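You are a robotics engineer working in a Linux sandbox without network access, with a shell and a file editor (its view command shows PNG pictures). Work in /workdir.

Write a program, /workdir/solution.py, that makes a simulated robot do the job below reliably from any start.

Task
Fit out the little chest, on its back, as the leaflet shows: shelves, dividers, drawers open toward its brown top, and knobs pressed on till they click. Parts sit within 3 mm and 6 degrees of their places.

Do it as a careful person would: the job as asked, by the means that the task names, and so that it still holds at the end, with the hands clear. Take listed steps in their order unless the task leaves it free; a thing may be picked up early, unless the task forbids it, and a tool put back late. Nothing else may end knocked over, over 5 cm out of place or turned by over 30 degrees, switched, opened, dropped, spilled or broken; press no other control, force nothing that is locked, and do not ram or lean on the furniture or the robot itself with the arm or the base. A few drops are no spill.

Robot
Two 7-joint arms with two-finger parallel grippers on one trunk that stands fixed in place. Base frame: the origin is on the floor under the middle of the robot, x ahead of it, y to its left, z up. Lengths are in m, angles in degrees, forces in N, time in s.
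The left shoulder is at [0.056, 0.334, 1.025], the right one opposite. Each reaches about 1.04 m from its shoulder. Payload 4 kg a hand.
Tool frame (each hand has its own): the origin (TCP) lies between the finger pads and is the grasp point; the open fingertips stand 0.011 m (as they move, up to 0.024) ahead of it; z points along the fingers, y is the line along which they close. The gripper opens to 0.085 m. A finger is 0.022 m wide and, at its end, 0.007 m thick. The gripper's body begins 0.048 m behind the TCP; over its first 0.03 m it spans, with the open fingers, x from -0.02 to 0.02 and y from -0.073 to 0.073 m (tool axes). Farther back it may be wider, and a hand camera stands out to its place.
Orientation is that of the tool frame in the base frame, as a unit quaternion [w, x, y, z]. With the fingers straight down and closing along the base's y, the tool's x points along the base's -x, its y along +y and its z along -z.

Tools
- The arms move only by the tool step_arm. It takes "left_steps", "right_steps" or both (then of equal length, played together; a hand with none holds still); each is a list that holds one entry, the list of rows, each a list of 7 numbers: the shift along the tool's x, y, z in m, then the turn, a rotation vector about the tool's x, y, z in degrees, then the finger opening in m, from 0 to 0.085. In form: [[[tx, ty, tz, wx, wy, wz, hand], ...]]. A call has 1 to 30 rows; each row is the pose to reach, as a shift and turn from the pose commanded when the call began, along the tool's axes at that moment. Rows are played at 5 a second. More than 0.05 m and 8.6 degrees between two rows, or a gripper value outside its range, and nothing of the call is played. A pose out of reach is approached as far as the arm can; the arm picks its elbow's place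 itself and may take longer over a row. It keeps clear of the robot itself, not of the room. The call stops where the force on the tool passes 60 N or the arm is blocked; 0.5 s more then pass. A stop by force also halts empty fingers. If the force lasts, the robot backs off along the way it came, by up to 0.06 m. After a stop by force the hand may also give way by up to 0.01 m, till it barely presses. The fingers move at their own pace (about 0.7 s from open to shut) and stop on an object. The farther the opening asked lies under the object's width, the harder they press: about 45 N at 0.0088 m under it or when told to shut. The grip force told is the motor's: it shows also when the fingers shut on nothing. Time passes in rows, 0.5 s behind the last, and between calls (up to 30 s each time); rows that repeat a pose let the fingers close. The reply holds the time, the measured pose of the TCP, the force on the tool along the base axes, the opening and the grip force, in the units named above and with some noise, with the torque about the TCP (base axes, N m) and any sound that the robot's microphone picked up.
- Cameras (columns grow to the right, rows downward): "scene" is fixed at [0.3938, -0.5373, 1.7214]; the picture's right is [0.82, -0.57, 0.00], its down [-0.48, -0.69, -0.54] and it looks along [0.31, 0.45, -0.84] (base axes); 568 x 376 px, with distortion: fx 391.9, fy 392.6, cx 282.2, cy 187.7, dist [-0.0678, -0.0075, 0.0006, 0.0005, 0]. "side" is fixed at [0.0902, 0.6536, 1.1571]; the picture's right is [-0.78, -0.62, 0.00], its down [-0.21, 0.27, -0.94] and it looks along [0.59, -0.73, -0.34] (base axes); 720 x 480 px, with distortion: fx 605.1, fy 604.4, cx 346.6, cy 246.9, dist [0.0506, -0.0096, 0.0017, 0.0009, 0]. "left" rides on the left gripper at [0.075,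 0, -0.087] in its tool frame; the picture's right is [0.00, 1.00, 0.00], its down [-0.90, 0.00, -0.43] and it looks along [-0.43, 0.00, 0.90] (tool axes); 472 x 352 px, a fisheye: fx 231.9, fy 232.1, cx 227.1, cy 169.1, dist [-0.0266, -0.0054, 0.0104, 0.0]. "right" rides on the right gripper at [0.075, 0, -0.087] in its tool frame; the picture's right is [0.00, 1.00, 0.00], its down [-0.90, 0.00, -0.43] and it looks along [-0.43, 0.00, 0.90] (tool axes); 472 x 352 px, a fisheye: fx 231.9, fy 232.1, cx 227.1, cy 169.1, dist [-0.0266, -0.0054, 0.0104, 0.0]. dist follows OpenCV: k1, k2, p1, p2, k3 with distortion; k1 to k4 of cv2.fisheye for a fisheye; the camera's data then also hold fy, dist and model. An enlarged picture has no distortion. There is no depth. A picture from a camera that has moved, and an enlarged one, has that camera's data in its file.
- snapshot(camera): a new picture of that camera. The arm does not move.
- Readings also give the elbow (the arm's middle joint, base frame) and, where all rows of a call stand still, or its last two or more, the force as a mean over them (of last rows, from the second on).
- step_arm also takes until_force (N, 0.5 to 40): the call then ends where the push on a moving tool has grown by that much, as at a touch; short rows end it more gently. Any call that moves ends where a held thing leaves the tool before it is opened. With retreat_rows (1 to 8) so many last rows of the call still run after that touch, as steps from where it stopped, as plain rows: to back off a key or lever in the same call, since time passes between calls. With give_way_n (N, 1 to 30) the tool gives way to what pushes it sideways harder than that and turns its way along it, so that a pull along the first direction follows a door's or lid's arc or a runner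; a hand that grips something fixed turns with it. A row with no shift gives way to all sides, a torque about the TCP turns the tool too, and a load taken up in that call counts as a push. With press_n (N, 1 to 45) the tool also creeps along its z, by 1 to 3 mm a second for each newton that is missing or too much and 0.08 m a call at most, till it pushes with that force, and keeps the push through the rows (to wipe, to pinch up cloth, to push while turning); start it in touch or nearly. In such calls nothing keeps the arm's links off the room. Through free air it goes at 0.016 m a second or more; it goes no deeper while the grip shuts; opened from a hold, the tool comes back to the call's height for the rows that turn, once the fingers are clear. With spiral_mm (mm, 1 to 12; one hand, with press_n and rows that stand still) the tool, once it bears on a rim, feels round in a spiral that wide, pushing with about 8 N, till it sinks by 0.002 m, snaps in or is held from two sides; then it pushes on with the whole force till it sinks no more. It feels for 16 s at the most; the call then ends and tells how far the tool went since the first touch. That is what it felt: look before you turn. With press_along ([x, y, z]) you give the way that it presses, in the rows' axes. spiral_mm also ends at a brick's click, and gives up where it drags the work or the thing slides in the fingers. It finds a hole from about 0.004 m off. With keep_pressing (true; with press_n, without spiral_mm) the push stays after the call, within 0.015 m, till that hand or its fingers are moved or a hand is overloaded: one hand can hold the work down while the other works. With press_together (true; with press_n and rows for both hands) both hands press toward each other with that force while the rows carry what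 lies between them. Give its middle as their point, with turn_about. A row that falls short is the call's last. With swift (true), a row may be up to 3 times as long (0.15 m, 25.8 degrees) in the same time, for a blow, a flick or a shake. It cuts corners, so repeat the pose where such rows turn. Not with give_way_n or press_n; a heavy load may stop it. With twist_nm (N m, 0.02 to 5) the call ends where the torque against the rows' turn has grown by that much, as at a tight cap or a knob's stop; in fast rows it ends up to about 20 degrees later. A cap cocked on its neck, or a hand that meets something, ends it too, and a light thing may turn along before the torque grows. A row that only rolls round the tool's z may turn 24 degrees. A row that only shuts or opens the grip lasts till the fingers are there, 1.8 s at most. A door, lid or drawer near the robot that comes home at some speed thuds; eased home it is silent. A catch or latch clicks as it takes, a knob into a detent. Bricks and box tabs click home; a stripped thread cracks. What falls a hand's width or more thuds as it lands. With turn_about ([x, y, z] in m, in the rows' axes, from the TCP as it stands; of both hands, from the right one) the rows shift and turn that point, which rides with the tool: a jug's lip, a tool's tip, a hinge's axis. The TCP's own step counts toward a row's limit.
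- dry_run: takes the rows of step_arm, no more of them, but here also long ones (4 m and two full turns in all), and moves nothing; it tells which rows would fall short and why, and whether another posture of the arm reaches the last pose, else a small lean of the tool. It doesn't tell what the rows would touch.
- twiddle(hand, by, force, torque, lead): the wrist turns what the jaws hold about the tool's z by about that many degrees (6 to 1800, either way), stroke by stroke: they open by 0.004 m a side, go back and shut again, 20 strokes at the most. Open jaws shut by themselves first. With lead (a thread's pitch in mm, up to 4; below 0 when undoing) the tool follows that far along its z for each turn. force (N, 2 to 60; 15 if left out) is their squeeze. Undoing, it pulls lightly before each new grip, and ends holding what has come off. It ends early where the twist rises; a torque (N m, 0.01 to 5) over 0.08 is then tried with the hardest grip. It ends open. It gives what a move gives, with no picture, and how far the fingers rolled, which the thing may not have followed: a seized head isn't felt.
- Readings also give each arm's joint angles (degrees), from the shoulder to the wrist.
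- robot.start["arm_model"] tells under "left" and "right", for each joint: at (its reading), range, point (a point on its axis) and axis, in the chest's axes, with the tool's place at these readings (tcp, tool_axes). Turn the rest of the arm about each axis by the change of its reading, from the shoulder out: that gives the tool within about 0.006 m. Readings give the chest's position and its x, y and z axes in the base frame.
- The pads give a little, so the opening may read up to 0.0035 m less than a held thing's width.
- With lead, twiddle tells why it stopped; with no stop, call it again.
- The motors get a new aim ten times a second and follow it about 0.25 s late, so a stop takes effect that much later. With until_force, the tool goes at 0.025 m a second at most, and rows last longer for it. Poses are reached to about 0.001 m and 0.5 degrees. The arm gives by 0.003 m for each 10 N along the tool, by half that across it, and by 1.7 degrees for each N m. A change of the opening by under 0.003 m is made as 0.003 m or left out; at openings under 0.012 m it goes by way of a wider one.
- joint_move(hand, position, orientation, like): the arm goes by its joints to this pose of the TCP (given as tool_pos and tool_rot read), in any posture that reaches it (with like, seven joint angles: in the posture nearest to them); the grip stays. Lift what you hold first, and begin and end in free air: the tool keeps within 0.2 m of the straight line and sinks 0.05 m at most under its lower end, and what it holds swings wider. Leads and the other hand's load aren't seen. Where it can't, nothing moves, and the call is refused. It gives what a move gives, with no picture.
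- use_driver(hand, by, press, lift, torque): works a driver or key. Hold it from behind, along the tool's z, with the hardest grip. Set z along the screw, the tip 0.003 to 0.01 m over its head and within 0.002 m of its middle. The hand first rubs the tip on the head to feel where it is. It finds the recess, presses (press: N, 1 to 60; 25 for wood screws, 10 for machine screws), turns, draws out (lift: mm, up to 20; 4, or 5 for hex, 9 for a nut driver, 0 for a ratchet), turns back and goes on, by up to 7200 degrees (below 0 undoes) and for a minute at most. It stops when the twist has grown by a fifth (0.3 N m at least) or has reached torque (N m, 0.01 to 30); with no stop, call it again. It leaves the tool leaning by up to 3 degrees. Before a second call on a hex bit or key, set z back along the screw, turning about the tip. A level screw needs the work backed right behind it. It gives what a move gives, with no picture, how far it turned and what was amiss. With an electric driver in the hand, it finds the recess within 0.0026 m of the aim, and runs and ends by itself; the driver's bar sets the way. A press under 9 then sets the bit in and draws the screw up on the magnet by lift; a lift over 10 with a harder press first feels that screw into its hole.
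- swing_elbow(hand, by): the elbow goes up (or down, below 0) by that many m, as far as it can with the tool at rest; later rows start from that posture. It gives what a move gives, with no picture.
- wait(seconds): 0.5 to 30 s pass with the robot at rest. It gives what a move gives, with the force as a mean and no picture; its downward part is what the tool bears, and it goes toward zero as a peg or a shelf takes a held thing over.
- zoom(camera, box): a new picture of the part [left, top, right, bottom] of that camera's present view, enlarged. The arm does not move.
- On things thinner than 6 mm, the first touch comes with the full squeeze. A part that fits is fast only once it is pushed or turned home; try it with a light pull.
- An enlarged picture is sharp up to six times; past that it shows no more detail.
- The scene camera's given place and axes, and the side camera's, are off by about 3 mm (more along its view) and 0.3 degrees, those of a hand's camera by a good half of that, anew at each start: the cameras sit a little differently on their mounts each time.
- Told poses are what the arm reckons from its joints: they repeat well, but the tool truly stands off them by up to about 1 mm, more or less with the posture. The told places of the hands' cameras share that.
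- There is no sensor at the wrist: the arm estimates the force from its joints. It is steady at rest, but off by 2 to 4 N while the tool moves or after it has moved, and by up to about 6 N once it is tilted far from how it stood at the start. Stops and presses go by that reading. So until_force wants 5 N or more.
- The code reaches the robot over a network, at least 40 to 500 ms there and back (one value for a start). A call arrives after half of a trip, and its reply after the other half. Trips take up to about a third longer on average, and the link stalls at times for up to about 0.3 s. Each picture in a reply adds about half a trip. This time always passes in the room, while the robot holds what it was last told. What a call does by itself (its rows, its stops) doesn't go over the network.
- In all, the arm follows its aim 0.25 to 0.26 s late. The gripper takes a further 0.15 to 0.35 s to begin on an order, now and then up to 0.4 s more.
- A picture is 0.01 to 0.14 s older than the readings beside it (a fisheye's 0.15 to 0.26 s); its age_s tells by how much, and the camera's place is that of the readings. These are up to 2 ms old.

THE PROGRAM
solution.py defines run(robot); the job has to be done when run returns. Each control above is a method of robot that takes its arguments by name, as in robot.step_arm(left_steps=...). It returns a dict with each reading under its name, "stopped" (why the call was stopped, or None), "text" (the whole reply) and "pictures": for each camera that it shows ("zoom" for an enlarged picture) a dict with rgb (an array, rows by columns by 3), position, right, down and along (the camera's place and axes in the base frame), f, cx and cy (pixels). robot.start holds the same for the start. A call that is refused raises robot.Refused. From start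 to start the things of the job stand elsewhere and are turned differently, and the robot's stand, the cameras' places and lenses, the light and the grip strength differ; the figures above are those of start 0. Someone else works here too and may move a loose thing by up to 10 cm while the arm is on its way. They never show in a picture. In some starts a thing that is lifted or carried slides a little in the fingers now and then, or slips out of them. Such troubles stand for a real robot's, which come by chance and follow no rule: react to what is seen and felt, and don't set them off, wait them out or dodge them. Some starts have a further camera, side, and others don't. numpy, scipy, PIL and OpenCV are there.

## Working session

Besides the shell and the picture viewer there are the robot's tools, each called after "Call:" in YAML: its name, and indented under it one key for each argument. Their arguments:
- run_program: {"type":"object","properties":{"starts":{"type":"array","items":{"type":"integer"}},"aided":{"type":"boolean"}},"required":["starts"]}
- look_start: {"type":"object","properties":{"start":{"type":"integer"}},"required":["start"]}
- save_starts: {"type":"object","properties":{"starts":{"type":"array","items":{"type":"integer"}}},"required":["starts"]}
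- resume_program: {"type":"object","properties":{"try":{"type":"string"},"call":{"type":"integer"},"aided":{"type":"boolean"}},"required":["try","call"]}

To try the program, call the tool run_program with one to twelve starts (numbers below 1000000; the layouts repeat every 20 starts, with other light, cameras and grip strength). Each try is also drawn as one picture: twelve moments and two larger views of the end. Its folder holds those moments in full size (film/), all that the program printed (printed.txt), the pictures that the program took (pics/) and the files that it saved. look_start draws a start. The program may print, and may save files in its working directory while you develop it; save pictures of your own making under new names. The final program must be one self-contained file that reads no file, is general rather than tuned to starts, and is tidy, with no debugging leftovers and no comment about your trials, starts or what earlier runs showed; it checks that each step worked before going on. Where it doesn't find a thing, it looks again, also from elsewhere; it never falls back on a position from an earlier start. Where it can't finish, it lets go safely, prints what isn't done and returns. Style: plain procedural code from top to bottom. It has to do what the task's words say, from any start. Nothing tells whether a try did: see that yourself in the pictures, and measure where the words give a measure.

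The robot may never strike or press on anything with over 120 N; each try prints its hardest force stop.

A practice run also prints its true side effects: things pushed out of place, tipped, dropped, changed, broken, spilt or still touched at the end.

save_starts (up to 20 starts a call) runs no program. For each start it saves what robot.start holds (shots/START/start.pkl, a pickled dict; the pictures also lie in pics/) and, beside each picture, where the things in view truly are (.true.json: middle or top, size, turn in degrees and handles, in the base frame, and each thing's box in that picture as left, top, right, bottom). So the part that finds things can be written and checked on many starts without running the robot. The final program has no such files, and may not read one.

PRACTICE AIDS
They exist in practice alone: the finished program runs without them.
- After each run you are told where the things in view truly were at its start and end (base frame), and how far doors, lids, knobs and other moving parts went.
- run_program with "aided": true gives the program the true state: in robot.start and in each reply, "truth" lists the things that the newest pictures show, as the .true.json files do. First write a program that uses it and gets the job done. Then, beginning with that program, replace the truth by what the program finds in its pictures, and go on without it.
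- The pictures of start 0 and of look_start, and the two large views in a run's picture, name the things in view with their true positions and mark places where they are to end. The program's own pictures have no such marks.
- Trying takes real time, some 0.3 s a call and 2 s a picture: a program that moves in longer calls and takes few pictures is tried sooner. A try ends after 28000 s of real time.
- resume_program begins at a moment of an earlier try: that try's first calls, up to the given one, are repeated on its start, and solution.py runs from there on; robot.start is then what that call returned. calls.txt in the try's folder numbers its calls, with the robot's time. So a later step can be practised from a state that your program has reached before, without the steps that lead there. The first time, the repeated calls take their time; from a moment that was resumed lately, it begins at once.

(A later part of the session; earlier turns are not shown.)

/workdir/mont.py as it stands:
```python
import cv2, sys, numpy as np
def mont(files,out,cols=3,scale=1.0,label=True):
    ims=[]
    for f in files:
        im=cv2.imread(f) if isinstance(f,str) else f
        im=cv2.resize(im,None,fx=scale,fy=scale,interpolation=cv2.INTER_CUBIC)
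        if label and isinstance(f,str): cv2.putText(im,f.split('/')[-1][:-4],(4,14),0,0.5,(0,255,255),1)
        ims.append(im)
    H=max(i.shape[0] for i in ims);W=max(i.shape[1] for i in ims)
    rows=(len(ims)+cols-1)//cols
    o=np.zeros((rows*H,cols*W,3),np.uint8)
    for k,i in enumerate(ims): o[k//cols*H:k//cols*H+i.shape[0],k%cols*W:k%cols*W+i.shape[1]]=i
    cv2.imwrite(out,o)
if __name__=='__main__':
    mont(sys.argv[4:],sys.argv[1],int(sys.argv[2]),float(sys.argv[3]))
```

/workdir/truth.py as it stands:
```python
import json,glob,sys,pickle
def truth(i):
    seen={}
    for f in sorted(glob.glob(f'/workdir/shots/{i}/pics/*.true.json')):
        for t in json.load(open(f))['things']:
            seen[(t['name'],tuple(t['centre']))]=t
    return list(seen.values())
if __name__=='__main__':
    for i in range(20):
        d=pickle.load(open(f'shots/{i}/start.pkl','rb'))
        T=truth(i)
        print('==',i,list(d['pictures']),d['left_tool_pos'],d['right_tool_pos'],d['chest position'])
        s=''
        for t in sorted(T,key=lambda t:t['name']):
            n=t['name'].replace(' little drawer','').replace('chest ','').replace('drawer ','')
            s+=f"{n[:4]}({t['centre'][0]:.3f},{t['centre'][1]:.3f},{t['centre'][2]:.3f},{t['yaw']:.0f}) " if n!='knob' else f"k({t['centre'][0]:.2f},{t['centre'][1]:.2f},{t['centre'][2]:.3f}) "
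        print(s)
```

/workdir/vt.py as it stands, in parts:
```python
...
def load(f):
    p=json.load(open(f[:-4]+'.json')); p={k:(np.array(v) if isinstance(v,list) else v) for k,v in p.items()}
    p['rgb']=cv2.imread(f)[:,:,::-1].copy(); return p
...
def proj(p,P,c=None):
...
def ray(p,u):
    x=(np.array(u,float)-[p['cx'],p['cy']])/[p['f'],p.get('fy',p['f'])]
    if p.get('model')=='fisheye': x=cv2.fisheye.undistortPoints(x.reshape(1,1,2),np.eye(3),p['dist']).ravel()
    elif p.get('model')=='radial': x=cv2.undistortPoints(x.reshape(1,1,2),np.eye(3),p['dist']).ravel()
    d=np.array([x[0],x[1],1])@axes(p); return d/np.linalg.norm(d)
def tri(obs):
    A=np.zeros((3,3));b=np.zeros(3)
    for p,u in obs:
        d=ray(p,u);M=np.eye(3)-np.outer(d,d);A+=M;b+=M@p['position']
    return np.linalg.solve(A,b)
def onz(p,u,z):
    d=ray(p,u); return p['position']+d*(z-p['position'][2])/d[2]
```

```bash
cd /workdir; grep -v '^ [lr] ' runs/005*/printed.txt | cut -c1-330
```

```text
down l 8.0 z 0.8296 err [0.5 0.1 0. ] [0.08 0.08 0.  ] F [-1.4, 1.0, -1.5] 0.0243 0.1 
shut l 9.3 z 0.8297 err [0.5 0.  0.1] [0.08 0.08 0.  ] F [-1.4, 1.1, -1.2] 0.0061 21.4 
pull l 10.7 z 0.845 err [-0.1  0.2  0.4] [-0.08  0.08  0.  ] F [-0.7, 2.4, -3.2] 0.0061 22.0 
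lift l 12.1 z 0.9093 err [ 0.3 -0.4 -0.3] [0.   0.16 0.  ] F [-1.5, 1.6, -2.8] 0.0061 21.8 
settle l 15.3 z 0.8925 err [-0.1 -0.4 -0.1] [0.08 0.08 0.  ] F [0.2, 1.2, -1.7] 0.0061 22.0 
settle l 17.2 z 0.8922 err [-0.2 -0.4 -0.4] [0.08 0.08 0.  ] F [0.3, 0.8, -1.6] 0.0061 21.6 
settle l 19.1 z 0.8922 err [-0.1 -0.4 -0.4] [0.08 0.08 0.  ] F [-0.1, 0.4, -2.5] 0.0061 21.3 
settle l 21.1 z 0.8922 err [-0.2 -0.4 -0.4] [0.08 0.08 0.  ] F [0.1, -0.1, -2.0] 0.0061 21.8 
settle l 23.0 z 0.8926 err [-0.2 -0.3  0. ] [0.08 0.08 0.  ] F [0.2, -0.7, -1.2] 0.0061 22.2 
probe l 25.6 z 0.8873 err [-0.1 -0.3 -0.3] [-0.08  0.08  0.  ] F [-0.3, 0.4, -2.0] 0.0061 21.7 
in l 28.8 z 0.8416 err [-0.3 -0.6  4. ] [0.08 0.08 0.  ] F [-1.3, 2.2, 5.4] 0.0061 21.7 
open l 30.4 z 0.8416 err [-0.4 -0.4  4. ] [0.08 0.08 0.  ] F [0.6, 0.9, -1.1] 0.0199 0.1 
down l 35.5 z 0.8294 err [0.1 0.3 0.1] [-0.08  0.16 -0.01] F [1.6, 0.8, -1.9] 0.0249 0.2 
shut l 36.7 z 0.8291 err [-1.8  0.3 -0.2] [-0.    0.56  0.  ] F [-2.7, 1.8, -0.4] 0.0065 21.8 
pull l 38.2 z 0.8439 err [-0.4  0.  -0.4] [ 0.08 -0.    0.01] F [-0.2, 1.6, -1.6] 0.0061 22.0 
lift l 39.5 z 0.9101 err [-0.2  0.4  0.8] [ 0.08 -0.    0.01] F [-0.4, 0.8, -1.1] 0.0061 21.9 
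settle l 42.9 z 0.8925 err [-0.3  0.1 -0.1] [ 0.    0.   -0.16] F [-0.5, 0.2, -0.5] 0.0061 21.7 
settle l 44.8 z 0.893 err [-0.3 -0.1  0.4] [ 0.    0.   -0.16] F [0.1, 1.2, -0.6] 0.0061 21.5 
settle l 46.8 z 0.8925 err [-0.1 -0.3 -0.1] [ 0.    0.   -0.16] F [0.3, 0.8, -0.4] 0.0061 21.6 
settle l 48.7 z 0.8923 err [ 0.2 -0.1 -0.3] [ 0.    0.   -0.16] F [0.3, 1.1, -0.9] 0.0061 21.8 
probe l 50.4 z 0.8878 err [-0.1 -0.2  0.2] [ 0.    0.   -0.16] F [-0.1, 1.4, -0.7] 0.0061 21.5 
in l 53.5 z 0.8415 err [-0.1 -0.2  3.9] [ 0.    0.   -0.16] F [-1.9, 2.0, 2.9] 0.0061 21.8 
open l 55.1 z 0.8415 err [-0.1 -0.2  3.9] [ 0.    0.   -0.16] F [-0.2, 1.1, -2.0] 0.0199 0.0 
down l 61.8 z 0.8353 err [-0.2 -0.3  0.1] [0.22 0.02 0.13] F [-0.1, 0.5, 0.5] 0.0249 0.2 
shut l 62.9 z 0.8352 err [-0.2 -0.2 -0. ] [0.22 0.02 0.13] F [0.0, 0.5, 0.4] 0.0061 21.6 
pull l 64.3 z 0.8506 err [ 0.7 -0.1  0.4] [0.22 0.02 0.13] F [-0.2, 0.6, -0.1] 0.0061 21.6 
lift l 65.7 z 0.9159 err [-0.5  0.   0.7] [0.22 0.02 0.13] F [1.4, 0.3, -0.2] 0.0061 21.1 
settle l 68.7 z 0.8485 err [-0.   0.1  0.3] [0.1  0.02 0.12] F [-1.2, 2.0, -1.3] 0.0061 21.9 
probe l 70.3 z 0.846 err [-0.  -0.3  2.8] [ 0.21 -0.1   0.25] F [-3.0, 2.1, 1.7] 0.0061 21.5 
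spiral l 87.8 z 0.8395 err [-1.   1.2 -3.7] [ 0.24 -1.48  2.55] F [2.6, -1.6, 6.3] 0.0065 21.9 ['the left tool went since the first touch: [-0.0012, 0.0013, -0.0014]']
in l 88.5 z 0.8394 err [-0.1  0.1  2.2] [-0.03  0.   -0.81] F [2.1, -1.0, 9.2] 0.0065 21.8 
open l 90.1 z 0.8392 err [-0.4  0.1  2. ] [-0.14 -0.   -0.93] F [-0.2, 1.7, -0.7] 0.0199 0.0 
down l 94.6 z 0.8307 err [-1.   4.  -4.5] [ 0.75  0.94 -0.74] F [-1.0, 0.3, -2.2] 0.0249 0.0 
shut l 96.0 z 0.8306 err [-1.4  0.8 -4.6] [ 0.31  1.05 -0.89] F [-1.3, -4.5, -1.8] 0.0061 21.8 
pull l 97.3 z 0.8456 err [-0.8  4.3 -4.6] [ 0.75  1.05 -0.74] F [-0.7, 1.7, -1.9] 0.0061 21.1 
lift l 98.7 z 0.9113 err [-0.3  3.3 -3.9] [ 0.75  1.05 -0.74] F [-2.0, 1.1, -0.9] 0.0061 21.6 
settle l 101.7 z 0.8417 err [-2.5  4.2 -6.5] [ 0.75  1.05 -0.74] F [0.7, 1.9, 0.7] 0.0061 22.0 
settle l 103.7 z 0.8415 err [-2.6  4.2 -6.7] [ 0.75  1.05 -0.74] F [0.7, 1.3, -1.0] 0.0061 22.3 
settle l 105.6 z 0.8416 err [-2.5  4.2 -6.6] [ 0.75  1.05 -0.74] F [-0.6, 0.4, -0.3] 0.0061 21.5 
settle l 107.5 z 0.8417 err [-2.5  4.1 -6.5] [ 0.75  0.94 -0.74] F [-0.5, -0.1, 0.3] 0.0061 22.3 
settle l 109.4 z 0.8417 err [-2.4  3.9 -6.5] [ 0.64  1.05 -0.75] F [-0.5, 0.9, -0.3] 0.0061 21.3 
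probe l 112.1 z 0.8412 err [-1.8  3.4 -2. ] [ 0.64  1.05 -0.75] F [-3.0, 1.3, 5.9] 0.0061 21.0 
in l 113.0 z 0.841 err [-1.6  3.3  3.8] [ 0.64  0.6  -0.75] F [-4.1, 1.6, 13.2] 0.0061 21.6 
open l 114.9 z 0.8411 err [-1.6  3.3  3.9] [ 0.64  0.6  -0.75] F [-1.4, 0.5, -1.4] 0.0199 0.0 
down l 119.6 z 0.8315 err [-0.7  4.5 -3.7] [ 0.64  1.05 -0.75] F [-1.7, 0.7, 0.4] 0.0249 0.1 
shut l 121.0 z 0.8317 err [-1.1  1.1 -3.5] [ 0.08  1.05 -0.91] F [-1.5, -3.4, 0.2] 0.0061 22.1 
pull l 122.3 z 0.8468 err [-0.6  4.6 -3.4] [ 0.64  1.05 -0.75] F [-0.2, 1.0, -1.6] 0.0061 21.9 
lift l 123.7 z 0.9122 err [ 0.2  3.6 -3. ] [ 0.65  1.05 -0.86] F [-1.4, 1.9, -2.0] 0.0061 21.6 
settle l 127.1 z 0.8419 err [-2.8  3.4 -6.3] [ 0.53  0.94 -0.76] F [-1.0, 0.4, 2.3] 0.0061 21.6 
settle l 129.8 z 0.8417 err [-2.8  3.5 -6.5] [ 0.53  0.94 -0.76] F [-0.4, 0.3, 0.9] 0.0061 22.1 
settle l 132.5 z 0.842 err [-2.7  3.6 -6.2] [ 0.63  0.94 -0.63] F [-1.0, 1.2, 1.4] 0.0061 21.8 
settle l 134.4 z 0.8419 err [-2.7  3.4 -6.3] [ 0.53  0.94 -0.76] F [-1.3, 1.1, 1.9] 0.0061 22.1 
settle l 136.3 z 0.8418 err [-2.8  3.7 -6.4] [ 0.63  0.94 -0.63] F [-1.1, 0.8, 1.8] 0.0061 21.9 
probe l 139.1 z 0.8418 err [-2.7  3.4 -1.4] [ 0.41  0.94 -0.77] F [-3.0, 1.5, 7.3] 0.0061 21.7 
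in l 140.1 z 0.8416 err [-2.5  2.9  4.4] [ 0.53  0.71 -0.76] F [-5.5, 2.9, 14.9] 0.0061 21.5 
open l 141.7 z 0.8416 err [-2.3  2.9  4.4] [ 0.64  0.71 -0.75] F [-1.2, 1.1, -1.0] 0.0199 0.0 
down l 149.0 z 0.835 err [ 0.9  3.6 -3.4] [ 0.62  1.1  -0.49] F [0.9, 2.8, -1.7] 0.0648 0.1 
shut l 150.9 z 0.8355 err [ 0.8  3.6 -2.9] [ 0.62  1.1  -0.49] F [0.7, 2.8, -1.7] 0.0488 22.2 
lift l 152.5 z 0.9256 err [ 2.   2.8 -2.8] [ 0.62  1.1  -0.49] F [0.3, 2.9, -0.9] 0.0488 22.8 
settle l 157.8 z 0.8959 err [-1.8  3.6 -5.5] [ 0.57  0.69 -0.46] F [-0.7, 1.0, 2.8] 0.0488 22.6 
settle l 159.7 z 0.8955 err [-2.1  3.3 -5.9] [ 0.57  0.92 -0.34] F [-1.5, 1.1, 2.7] 0.0488 22.9 
settle l 161.6 z 0.8956 err [-2.4  3.2 -5.8] [ 0.57  0.92 -0.34] F [-1.5, 0.8, 1.7] 0.0488 22.7 
settle l 163.6 z 0.8956 err [-2.5  3.2 -5.8] [ 0.57  0.92 -0.34] F [-1.3, 0.8, 1.8] 0.0488 22.4 
settle l 165.5 z 0.8956 err [-2.6  3.2 -5.8] [ 0.57  0.92 -0.34] F [-1.1, 0.8, 1.7] 0.0488 22.9 
probe l 168.1 z 0.8943 err [-0.8  3.2 -2.1] [ 0.46  0.8  -0.34] F [-0.5, 1.9, 6.3] 0.0488 22.3 
in l 170.3 z 0.8687 err [5.5 3.8 3.3] [ 0.11 -0.46 -0.11] F [10.5, -0.5, 8.3] 0.0488 22.7 
open l 171.9 z 0.8689 err [5.4 4.  3.5] [ 0.23 -0.34 -0.11] F [-1.1, 1.2, -1.4] 0.0587 0.2 
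down r 182.2 z 0.839 err [ 0.2 -0.5  0.6] [ 0.    0.   -0.16] F [0.9, 2.0, 0.5] 0.0652 0.1 
shut r 184.1 z 0.8391 err [ 0.2 -0.2  0.7] [ 0.    0.   -0.16] F [1.4, 2.4, -1.3] 0.0488 22.7 
lift r 185.6 z 0.928 err [ 0.1  0.5 -0.4] [ 0.    0.   -0.16] F [-0.5, 3.8, -2.4] 0.0488 22.9 
settle r 189.9 z 0.9014 err [ 0.1 -0.4  0. ] [ 0.11  0.   -0.  ] F [1.7, 1.6, -1.0] 0.0488 23.4 
settle r 191.8 z 0.901 err [ 0.4 -0.5 -0.4] [ 0.  0. -0.] F [0.0, 2.4, -1.6] 0.0488 23.3 
settle r 193.7 z 0.9015 err [ 0.4 -0.4  0.1] [ 0.  0. -0.] F [1.9, 2.9, -1.6] 0.0488 22.4 
settle r 195.7 z 0.9012 err [ 0.3 -0.6 -0.2] [ 0.11  0.   -0.  ] F [1.1, 3.0, -2.0] 0.0488 22.5 
settle r 197.6 z 0.9014 err [0.4 0.6 0. ] [ 0.11  0.   -0.  ] F [1.5, 2.5, -1.1] 0.0488 22.7 
probe r 200.2 z 0.8998 err [-0.1  0.4  3.4] [0.11 0.   0.11] F [-1.4, 2.2, 3.8] 0.0488 22.7 
spiral r 204.7 z 0.8569 err [  0.    0.  -39.5] [ 0.23 -0.23  0.57] F [1.1, 2.5, -0.2] 0.0488 22.7 ['the right tool went since the first touch: [0.0003, -0.0006, -0.0428]', 'stopped in row 2 (right hand): it sank and bears again, or is held from two sides; the commanded pose is now the measured one']
in r 205.8 z 0.8649 err [ 0.1 -0.2 -0.5] [0. 0. 0.] F [0.3, 2.0, -3.6] 0.0488 22.5 
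open r 207.0 z 0.8649 err [ 0.1 -0.2 -0.5] [0. 0. 0.] F [0.2, 2.0, -3.4] 0.0587 0.0 
down l 214.2 z 0.7969 err [-1.3  5.7 -2.6] [ 0.56  1.03 -0.51] F [-1.0, 2.6, -0.8] 0.0348 0.1 
shut l 215.4 z 0.798 err [-1.6  5.8 -1.5] [ 0.56  1.03 -0.51] F [-0.8, 2.4, -0.9] 0.0177 22.9 
settle l 220.4 z 0.8963 err [-3.2  1.6 14.8] [-0.09  0.07 -0.59] F [-12.8, 8.4, 27.9] 0.0177 22.3 
settle l 222.3 z 0.8963 err [-3.1  1.5 14.8] [-0.01  0.16 -0.59] F [-13.3, 8.6, 28.3] 0.0177 22.4 
settle l 224.3 z 0.8963 err [-3.1  1.5 14.8] [-0.09  0.07 -0.59] F [-13.3, 8.6, 28.3] 0.0177 23.1 
settle l 226.2 z 0.8962 err [-3.1  1.4 14.7] [-0.09  0.07 -0.59] F [-13.3, 8.7, 28.4] 0.0177 22.9 
settle l 228.1 z 0.8962 err [-3.   1.4 14.7] [-0.09  0.07 -0.59] F [-13.2, 8.6, 28.2] 0.0177 23.1 
press l 230.2 z 0.8962 err [-3.   1.3 14.7] [-0.09  0.07 -0.59] F [-13.3, 8.6, 28.2] 0.0177 22.5 
press l 231.3 z 0.8962 err [-3.   1.3 16.7] [-0.09  0.07 -0.59] F [-14.5, 9.3, 30.9] 0.0177 22.9 
press l 232.5 z 0.8961 err [-2.9  1.2 18.6] [ 0.    0.   -0.76] F [-15.7, 10.3, 33.4] 0.0177 22.7 
press l 233.7 z 0.8961 err [-2.8  1.3 20.6] [-0.22 -0.26 -0.67] F [-16.4, 9.8, 35.4] 0.0177 22.5 
press l 234.8 z 0.8959 err [-3.1  1.2 22.4] [-0.37 -0.44 -0.67] F [-15.8, 9.7, 37.3] 0.0177 22.9 
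press l 236.0 z 0.8959 err [-2.8  1.2 24.4] [-0.29 -0.35 -0.67] F [-17.3, 10.1, 39.0] 0.0177 22.5 
press l 237.2 z 0.8958 err [-3.1  1.2 26.3] [-0.35 -0.6  -0.67] F [-17.5, 10.3, 41.2] 0.0177 22.9 
press l 238.3 z 0.8957 err [-2.6  1.2 28.2] [-0.43 -0.69 -0.67] F [-18.9, 11.1, 44.0] 0.0177 22.4 
press l 239.5 z 0.8956 err [-2.6  1.2 30.1] [-0.5  -0.78 -0.67] F [-19.5, 11.9, 46.2] 0.0177 22.7 
open l 241.8 z 0.8984 err [-2.5  0.1 32.9] [-0.65 -0.95 -0.76] F [-3.5, 0.8, 1.4] 0.0304 0.0 
```

```bash
cd /workdir; P=runs/005_start6/pics; python3 mont.py v/a.png 5 0.8 $(ls $P/*.png | grep -v /000)
```

```text
(no output)
```

View /workdir/v/a.png

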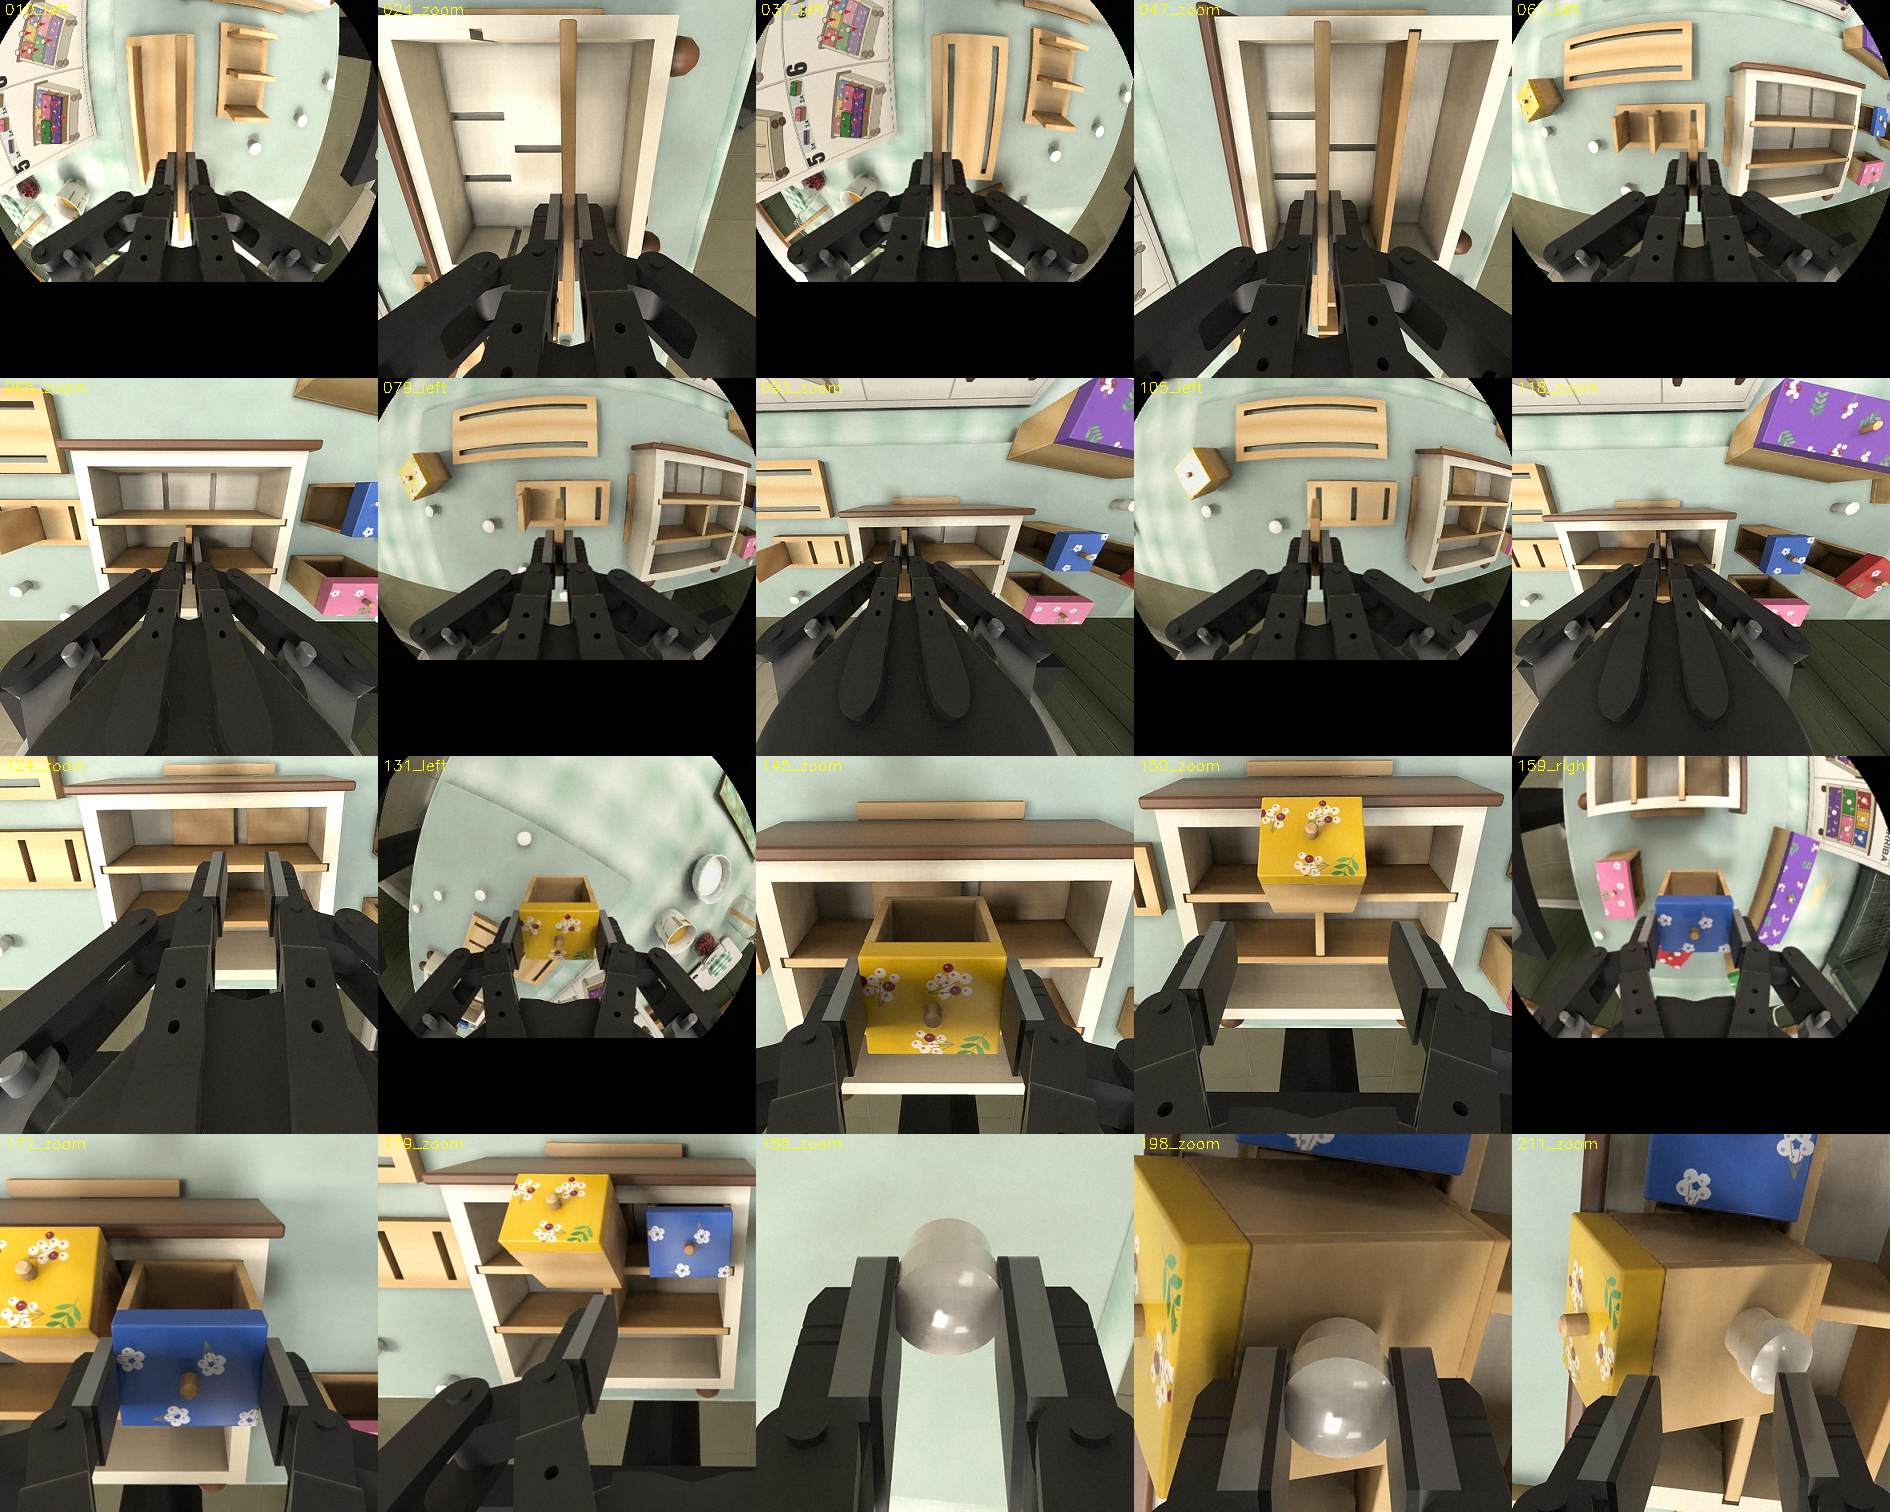

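```bash
cd /workdir; cat > room.py <<'E'
from vt import *
from truth import truth
from mont import mont
def cen(i):
    d=[t['centre'] for t in truth(i) if t['name']=='chest divider']
    return np.array([d[0][0]-0.0093,min(x[1] for x in d)-0.145,0])
def box(lo,hi):
    c=np.array([[x,y,z] for x in(lo[0],hi[0]) for y in(lo[1],hi[1]) for z in(lo[2],hi[2])])
    return [c[[0,1,3,2]],c[[4,5,7,6]],c[[0,1,5,4]],c[[2,3,7,6]]]
if __name__=='__main__':
    polys=[np.array([[-.155,-.42,.769],[.195,-.42,.769],[.195,.42,.769],[-.155,.42,.769]]),
       np.array([[.215,-.11,.76],[.215,.31,.76],[.34,.31,1.03],[.34,-.11,1.03]]),
       np.array([[-.18,-.56,.76],[.5,-.56,.76],[.5,.7,.76],[-.18,.7,.76]])]+box([.33,-.5,.76],[.6,-.1,1.0])
    ims=[]
    for i,c in((11,'scene'),(4,'scene'),(1,'scene'),(7,'scene')):
        p=load(f'shots/{i}/pics/000_{c}.png');S=1.7
        im=cv2.resize(p['rgb'][:,:,::-1],None,fx=S,fy=S,interpolation=cv2.INTER_CUBIC)
        for Q in polys:
            Q=np.concatenate([np.linspace(a,b,10) for a,b in zip(Q,np.roll(Q,-1,0))])
            u=(proj(p,Q+cen(i))+.5)*S-.5
            cv2.polylines(im,[np.round(u*16).astype(np.int32)],True,(0,0,255),1,cv2.LINE_AA,4)
        ims.append(im)
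    mont(ims,'v/a.png',2)
E
python3 room.py
```

```text
(no output)
```

View /workdir/v/a.png

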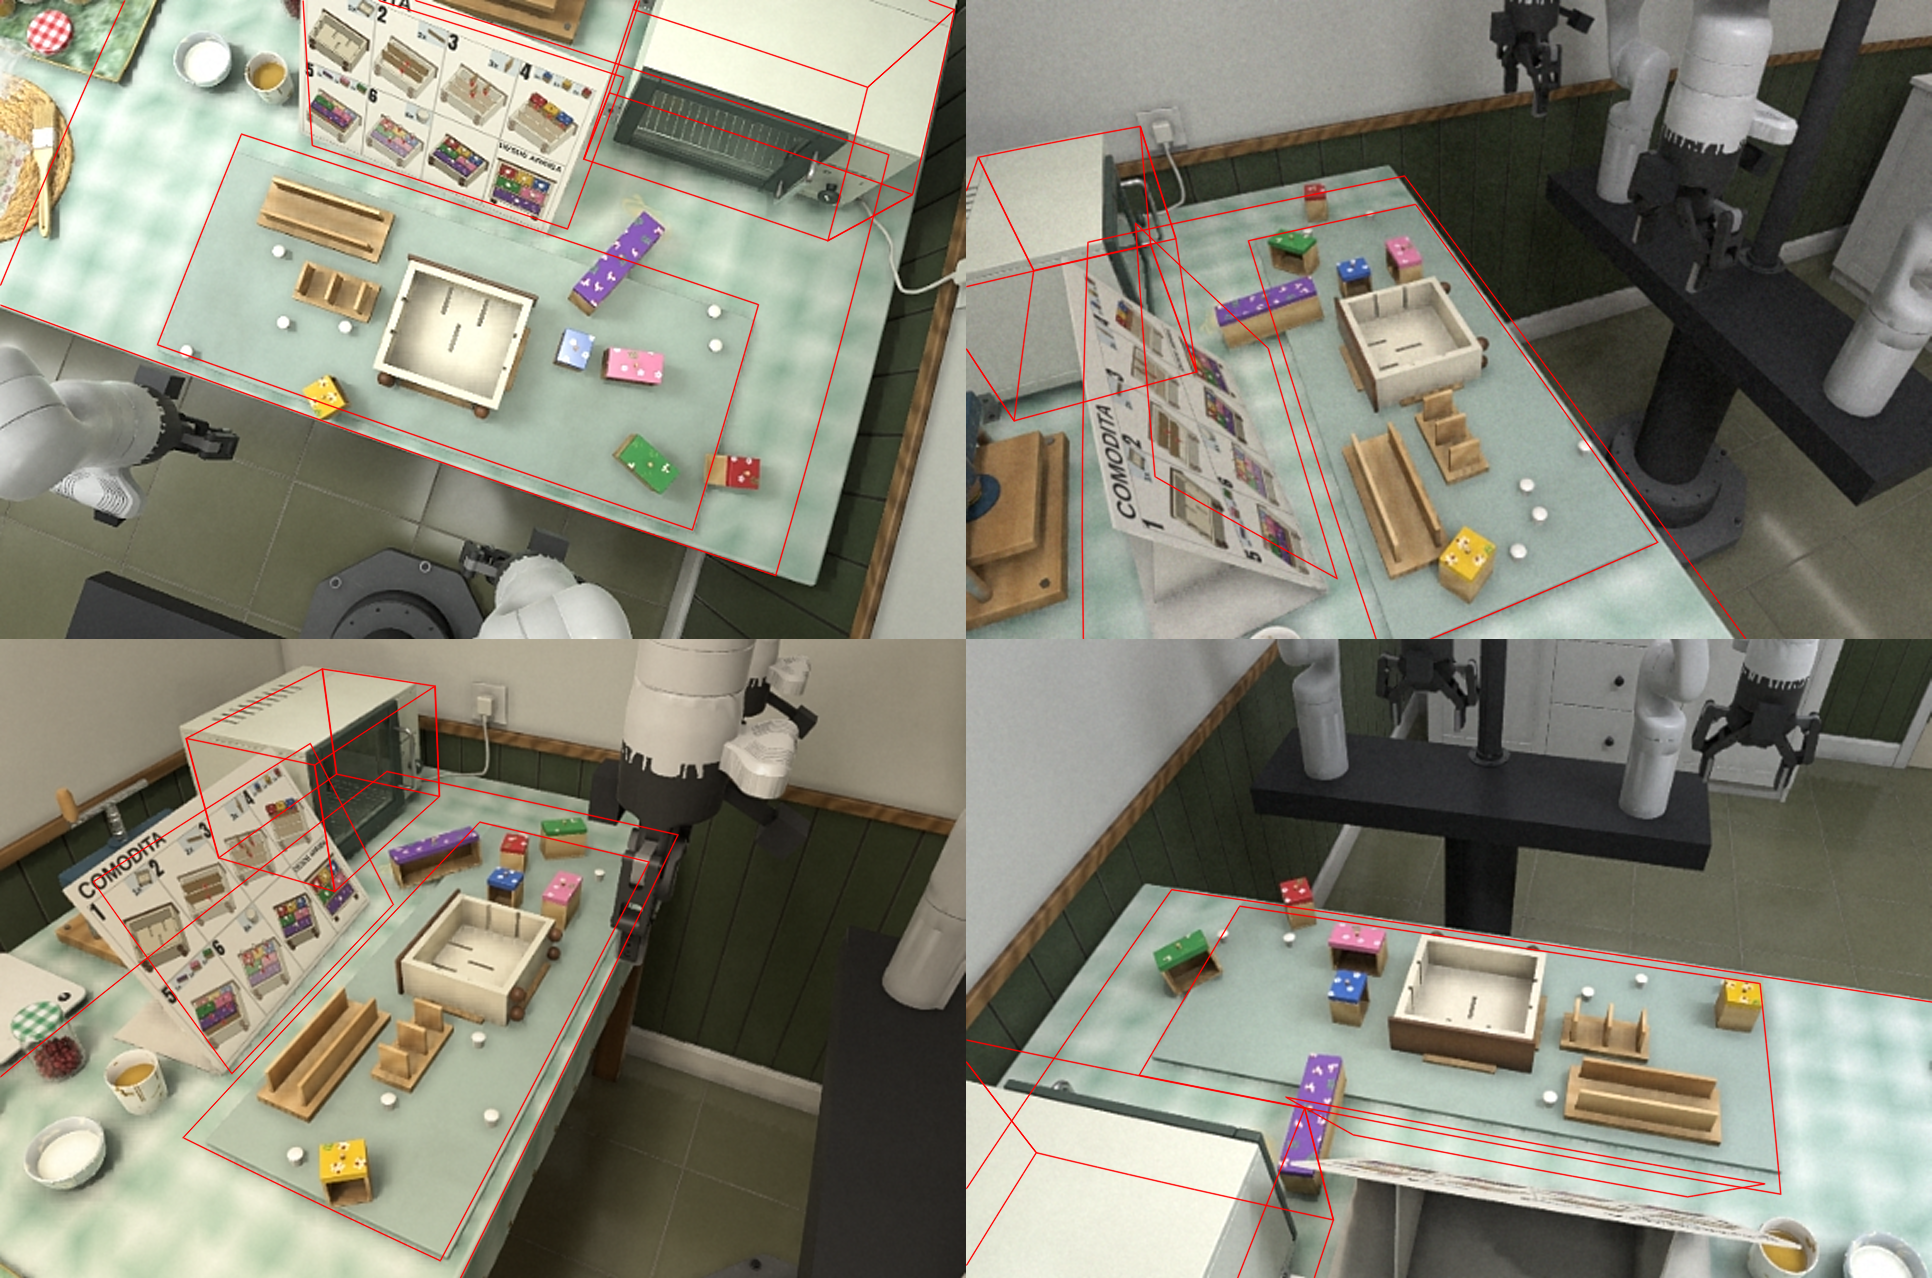

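```bash
cd /workdir; python3 - <<'E'
from vt import *
from room import cen
np.set_printoptions(precision=3,suppress=True)
def L(i,c='scene'):
    p=load(f'shots/{i}/pics/000_{c}.png');p['position']=p['position']-cen(i);return p
a,b,c,d=L(11),L(4),L(1),L(7)
f=lambda x,y:((x%966)/1.7,(y%639)/1.7)
print('leaf bottom right',onz(a,f(553,229),.76),onz(c,f(368,905),.76))
print('leaf bottom left',onz(a,f(300,135),.76),onz(b,f(1326,588),.76),onz(c,f(229,1073),.76))
print('leaf top right',tri([(a,f(617,62)),(b,f(1064,259)),(c,f(283,756)),(d,f(1288,1161))]))
print('leaf top left',tri([(b,f(1112,529)),(c,f(62,882))]))
print('oven top front left',tri([(a,f(646,66)),(c,f(308,752)),(d,f(1262,1137))]))
print('oven top front right',tri([(a,f(880,168)),(c,f(418,690))]))
print('oven handle',tri([(a,f(812,160)),(b,f(1145,183)),(c,f(416,732))]))
print('table corner',onz(a,f(813,585),.76),onz(b,f(1391,167),.76),onz(d,f(1146,885),.76))
print('mat',onz(a,f(238,153),.769),onz(a,f(743,313),.769),onz(a,f(689,529),.769),onz(d,f(1153,1056),.769),onz(d,f(1780,1170),.769),onz(c,f(442,1255),.769),onz(c,f(207,1143),.769))
print('cup',tri([(a,f(266,72)),(c,f(133,1072))]),'bowl',tri([(a,f(201,60)),(c,f(66,1149))]))
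print('socket',tri([(a,f(955,275)),(b,f(1162,128)),(c,f(485,704))]))
print('rack',[onz(a,f(*u),.777) for u in((273,178),(395,216),(378,259),(257,219),(297,262),(381,288),(370,319),(291,292))])
# gripper
P='runs/003_start6/pics/'
p=load(P+'060_zoom.png');o=np.array([0.55,0.15,1.0])
def ony(p,u,y):
    d=ray(p,u);return p['position']+d*(y-p['position'][1])/d[1]
g=lambda x,y:((x%425)/.9,(y%425)/.9)
for n,u in dict(camtip=(1045,1439),camlow=(1015,1451),camin=(1025,1473),camtop=(1053,1462),vis=(1098,1463),vislow=(1072,1490),vistop=(1118,1472),box1=(978,1581),box2=(1015,1587),box0=(982,1562),body=(1020,1503),body2=(1055,1577),wrist=(1150,1516),wrist2=(1150,1590)).items():
    print(n,(ony(p,g(*u),.15)-o)*[-1,1,-1])
p=load(P+'066_zoom.png');q=load(P+'069_zoom.png')
for n,u in dict(tipin=(73,1888),tipout=(78,1862),padend=(155,1893),k1=(178,1835),k2=(195,1828),k3=(335,1803),k4=(340,1868)).items(): print(n,(ony(p,g(*u),.15)-o)*[-1,1,-1])
for n,u in dict(tipin=(485,1930),tipout=(493,1909),k1=(585,1890),k2=(600,1872),k3=(712,1815),k4=(748,1860)).items(): print(n,(ony(q,g(*u),.15)-o)*[-1,1,-1])
E
```

```text
leaf bottom right [ 0.207 -0.09   0.76 ] [ 0.252 -0.089  0.76 ]
leaf bottom left [0.224 0.333 0.76 ] [0.229 0.318 0.76 ] [0.217 0.311 0.76 ]
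leaf top right [ 0.398 -0.096  1.003]
leaf top left [0.38  0.331 1.021]
oven top front left [ 0.37  -0.132  1.003]
oven top front right [ 0.343 -0.451  1.006]
oven handle [ 0.338 -0.391  0.946]
table corner [-0.176 -0.618  0.76 ] [-0.165 -0.609  0.76 ] [-0.181 -0.609  0.76 ]
mat [0.164 0.412 0.769] [ 0.174 -0.402  0.769] [-0.156 -0.416  0.769] [ 0.162 -0.415  0.769] [0.162 0.422 0.769] [-0.155  0.414  0.769] [0.162 0.413 0.769]
cup [0.283 0.396 0.819] bowl [0.277 0.509 0.806]
socket [ 0.286 -0.625  0.93 ]
rack [array([0.141, 0.342, 0.777]), array([0.144, 0.143, 0.777]), array([0.073, 0.145, 0.777]), array([0.073, 0.342, 0.777]), array([0.03 , 0.259, 0.777]), array([0.033, 0.125, 0.777]), array([-0.016,  0.125,  0.777]), array([-0.016,  0.252,  0.777])]
camtip [ 0.098  0.    -0.103]
camlow [ 0.087  0.    -0.081]
camin [ 0.067  0.    -0.096]
camtop [ 0.077  0.    -0.115]
vis [ 0.077  0.    -0.148]
vislow [ 0.053  0.    -0.137]
vistop [ 0.07   0.    -0.164]
box1 [-0.057  0.    -0.084]
box2 [-0.055  0.    -0.121]
box0 [-0.033  0.    -0.082]
body [ 0.037  0.    -0.1  ]
body2 [-0.035  0.    -0.151]
wrist [ 0.035  0.    -0.197]
wrist2 [-0.032  0.    -0.221]
tipin [ 0.022 -0.     0.023]
tipout [ 0.035 -0.     0.023]
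padend [ 0.024 -0.    -0.016]
k1 [ 0.051 -0.    -0.021]
k2 [ 0.054 -0.    -0.027]
k3 [ 0.067 -0.    -0.078]
k4 [ 0.041 -0.    -0.087]
tipin [ 0.    -0.     0.026]
tipout [ 0.012 -0.     0.024]
k1 [ 0.025 -0.    -0.018]
k2 [ 0.034 -0.    -0.023]
k3 [ 0.061 -0.    -0.062]
k4 [ 0.044 -0.    -0.08 ]
```

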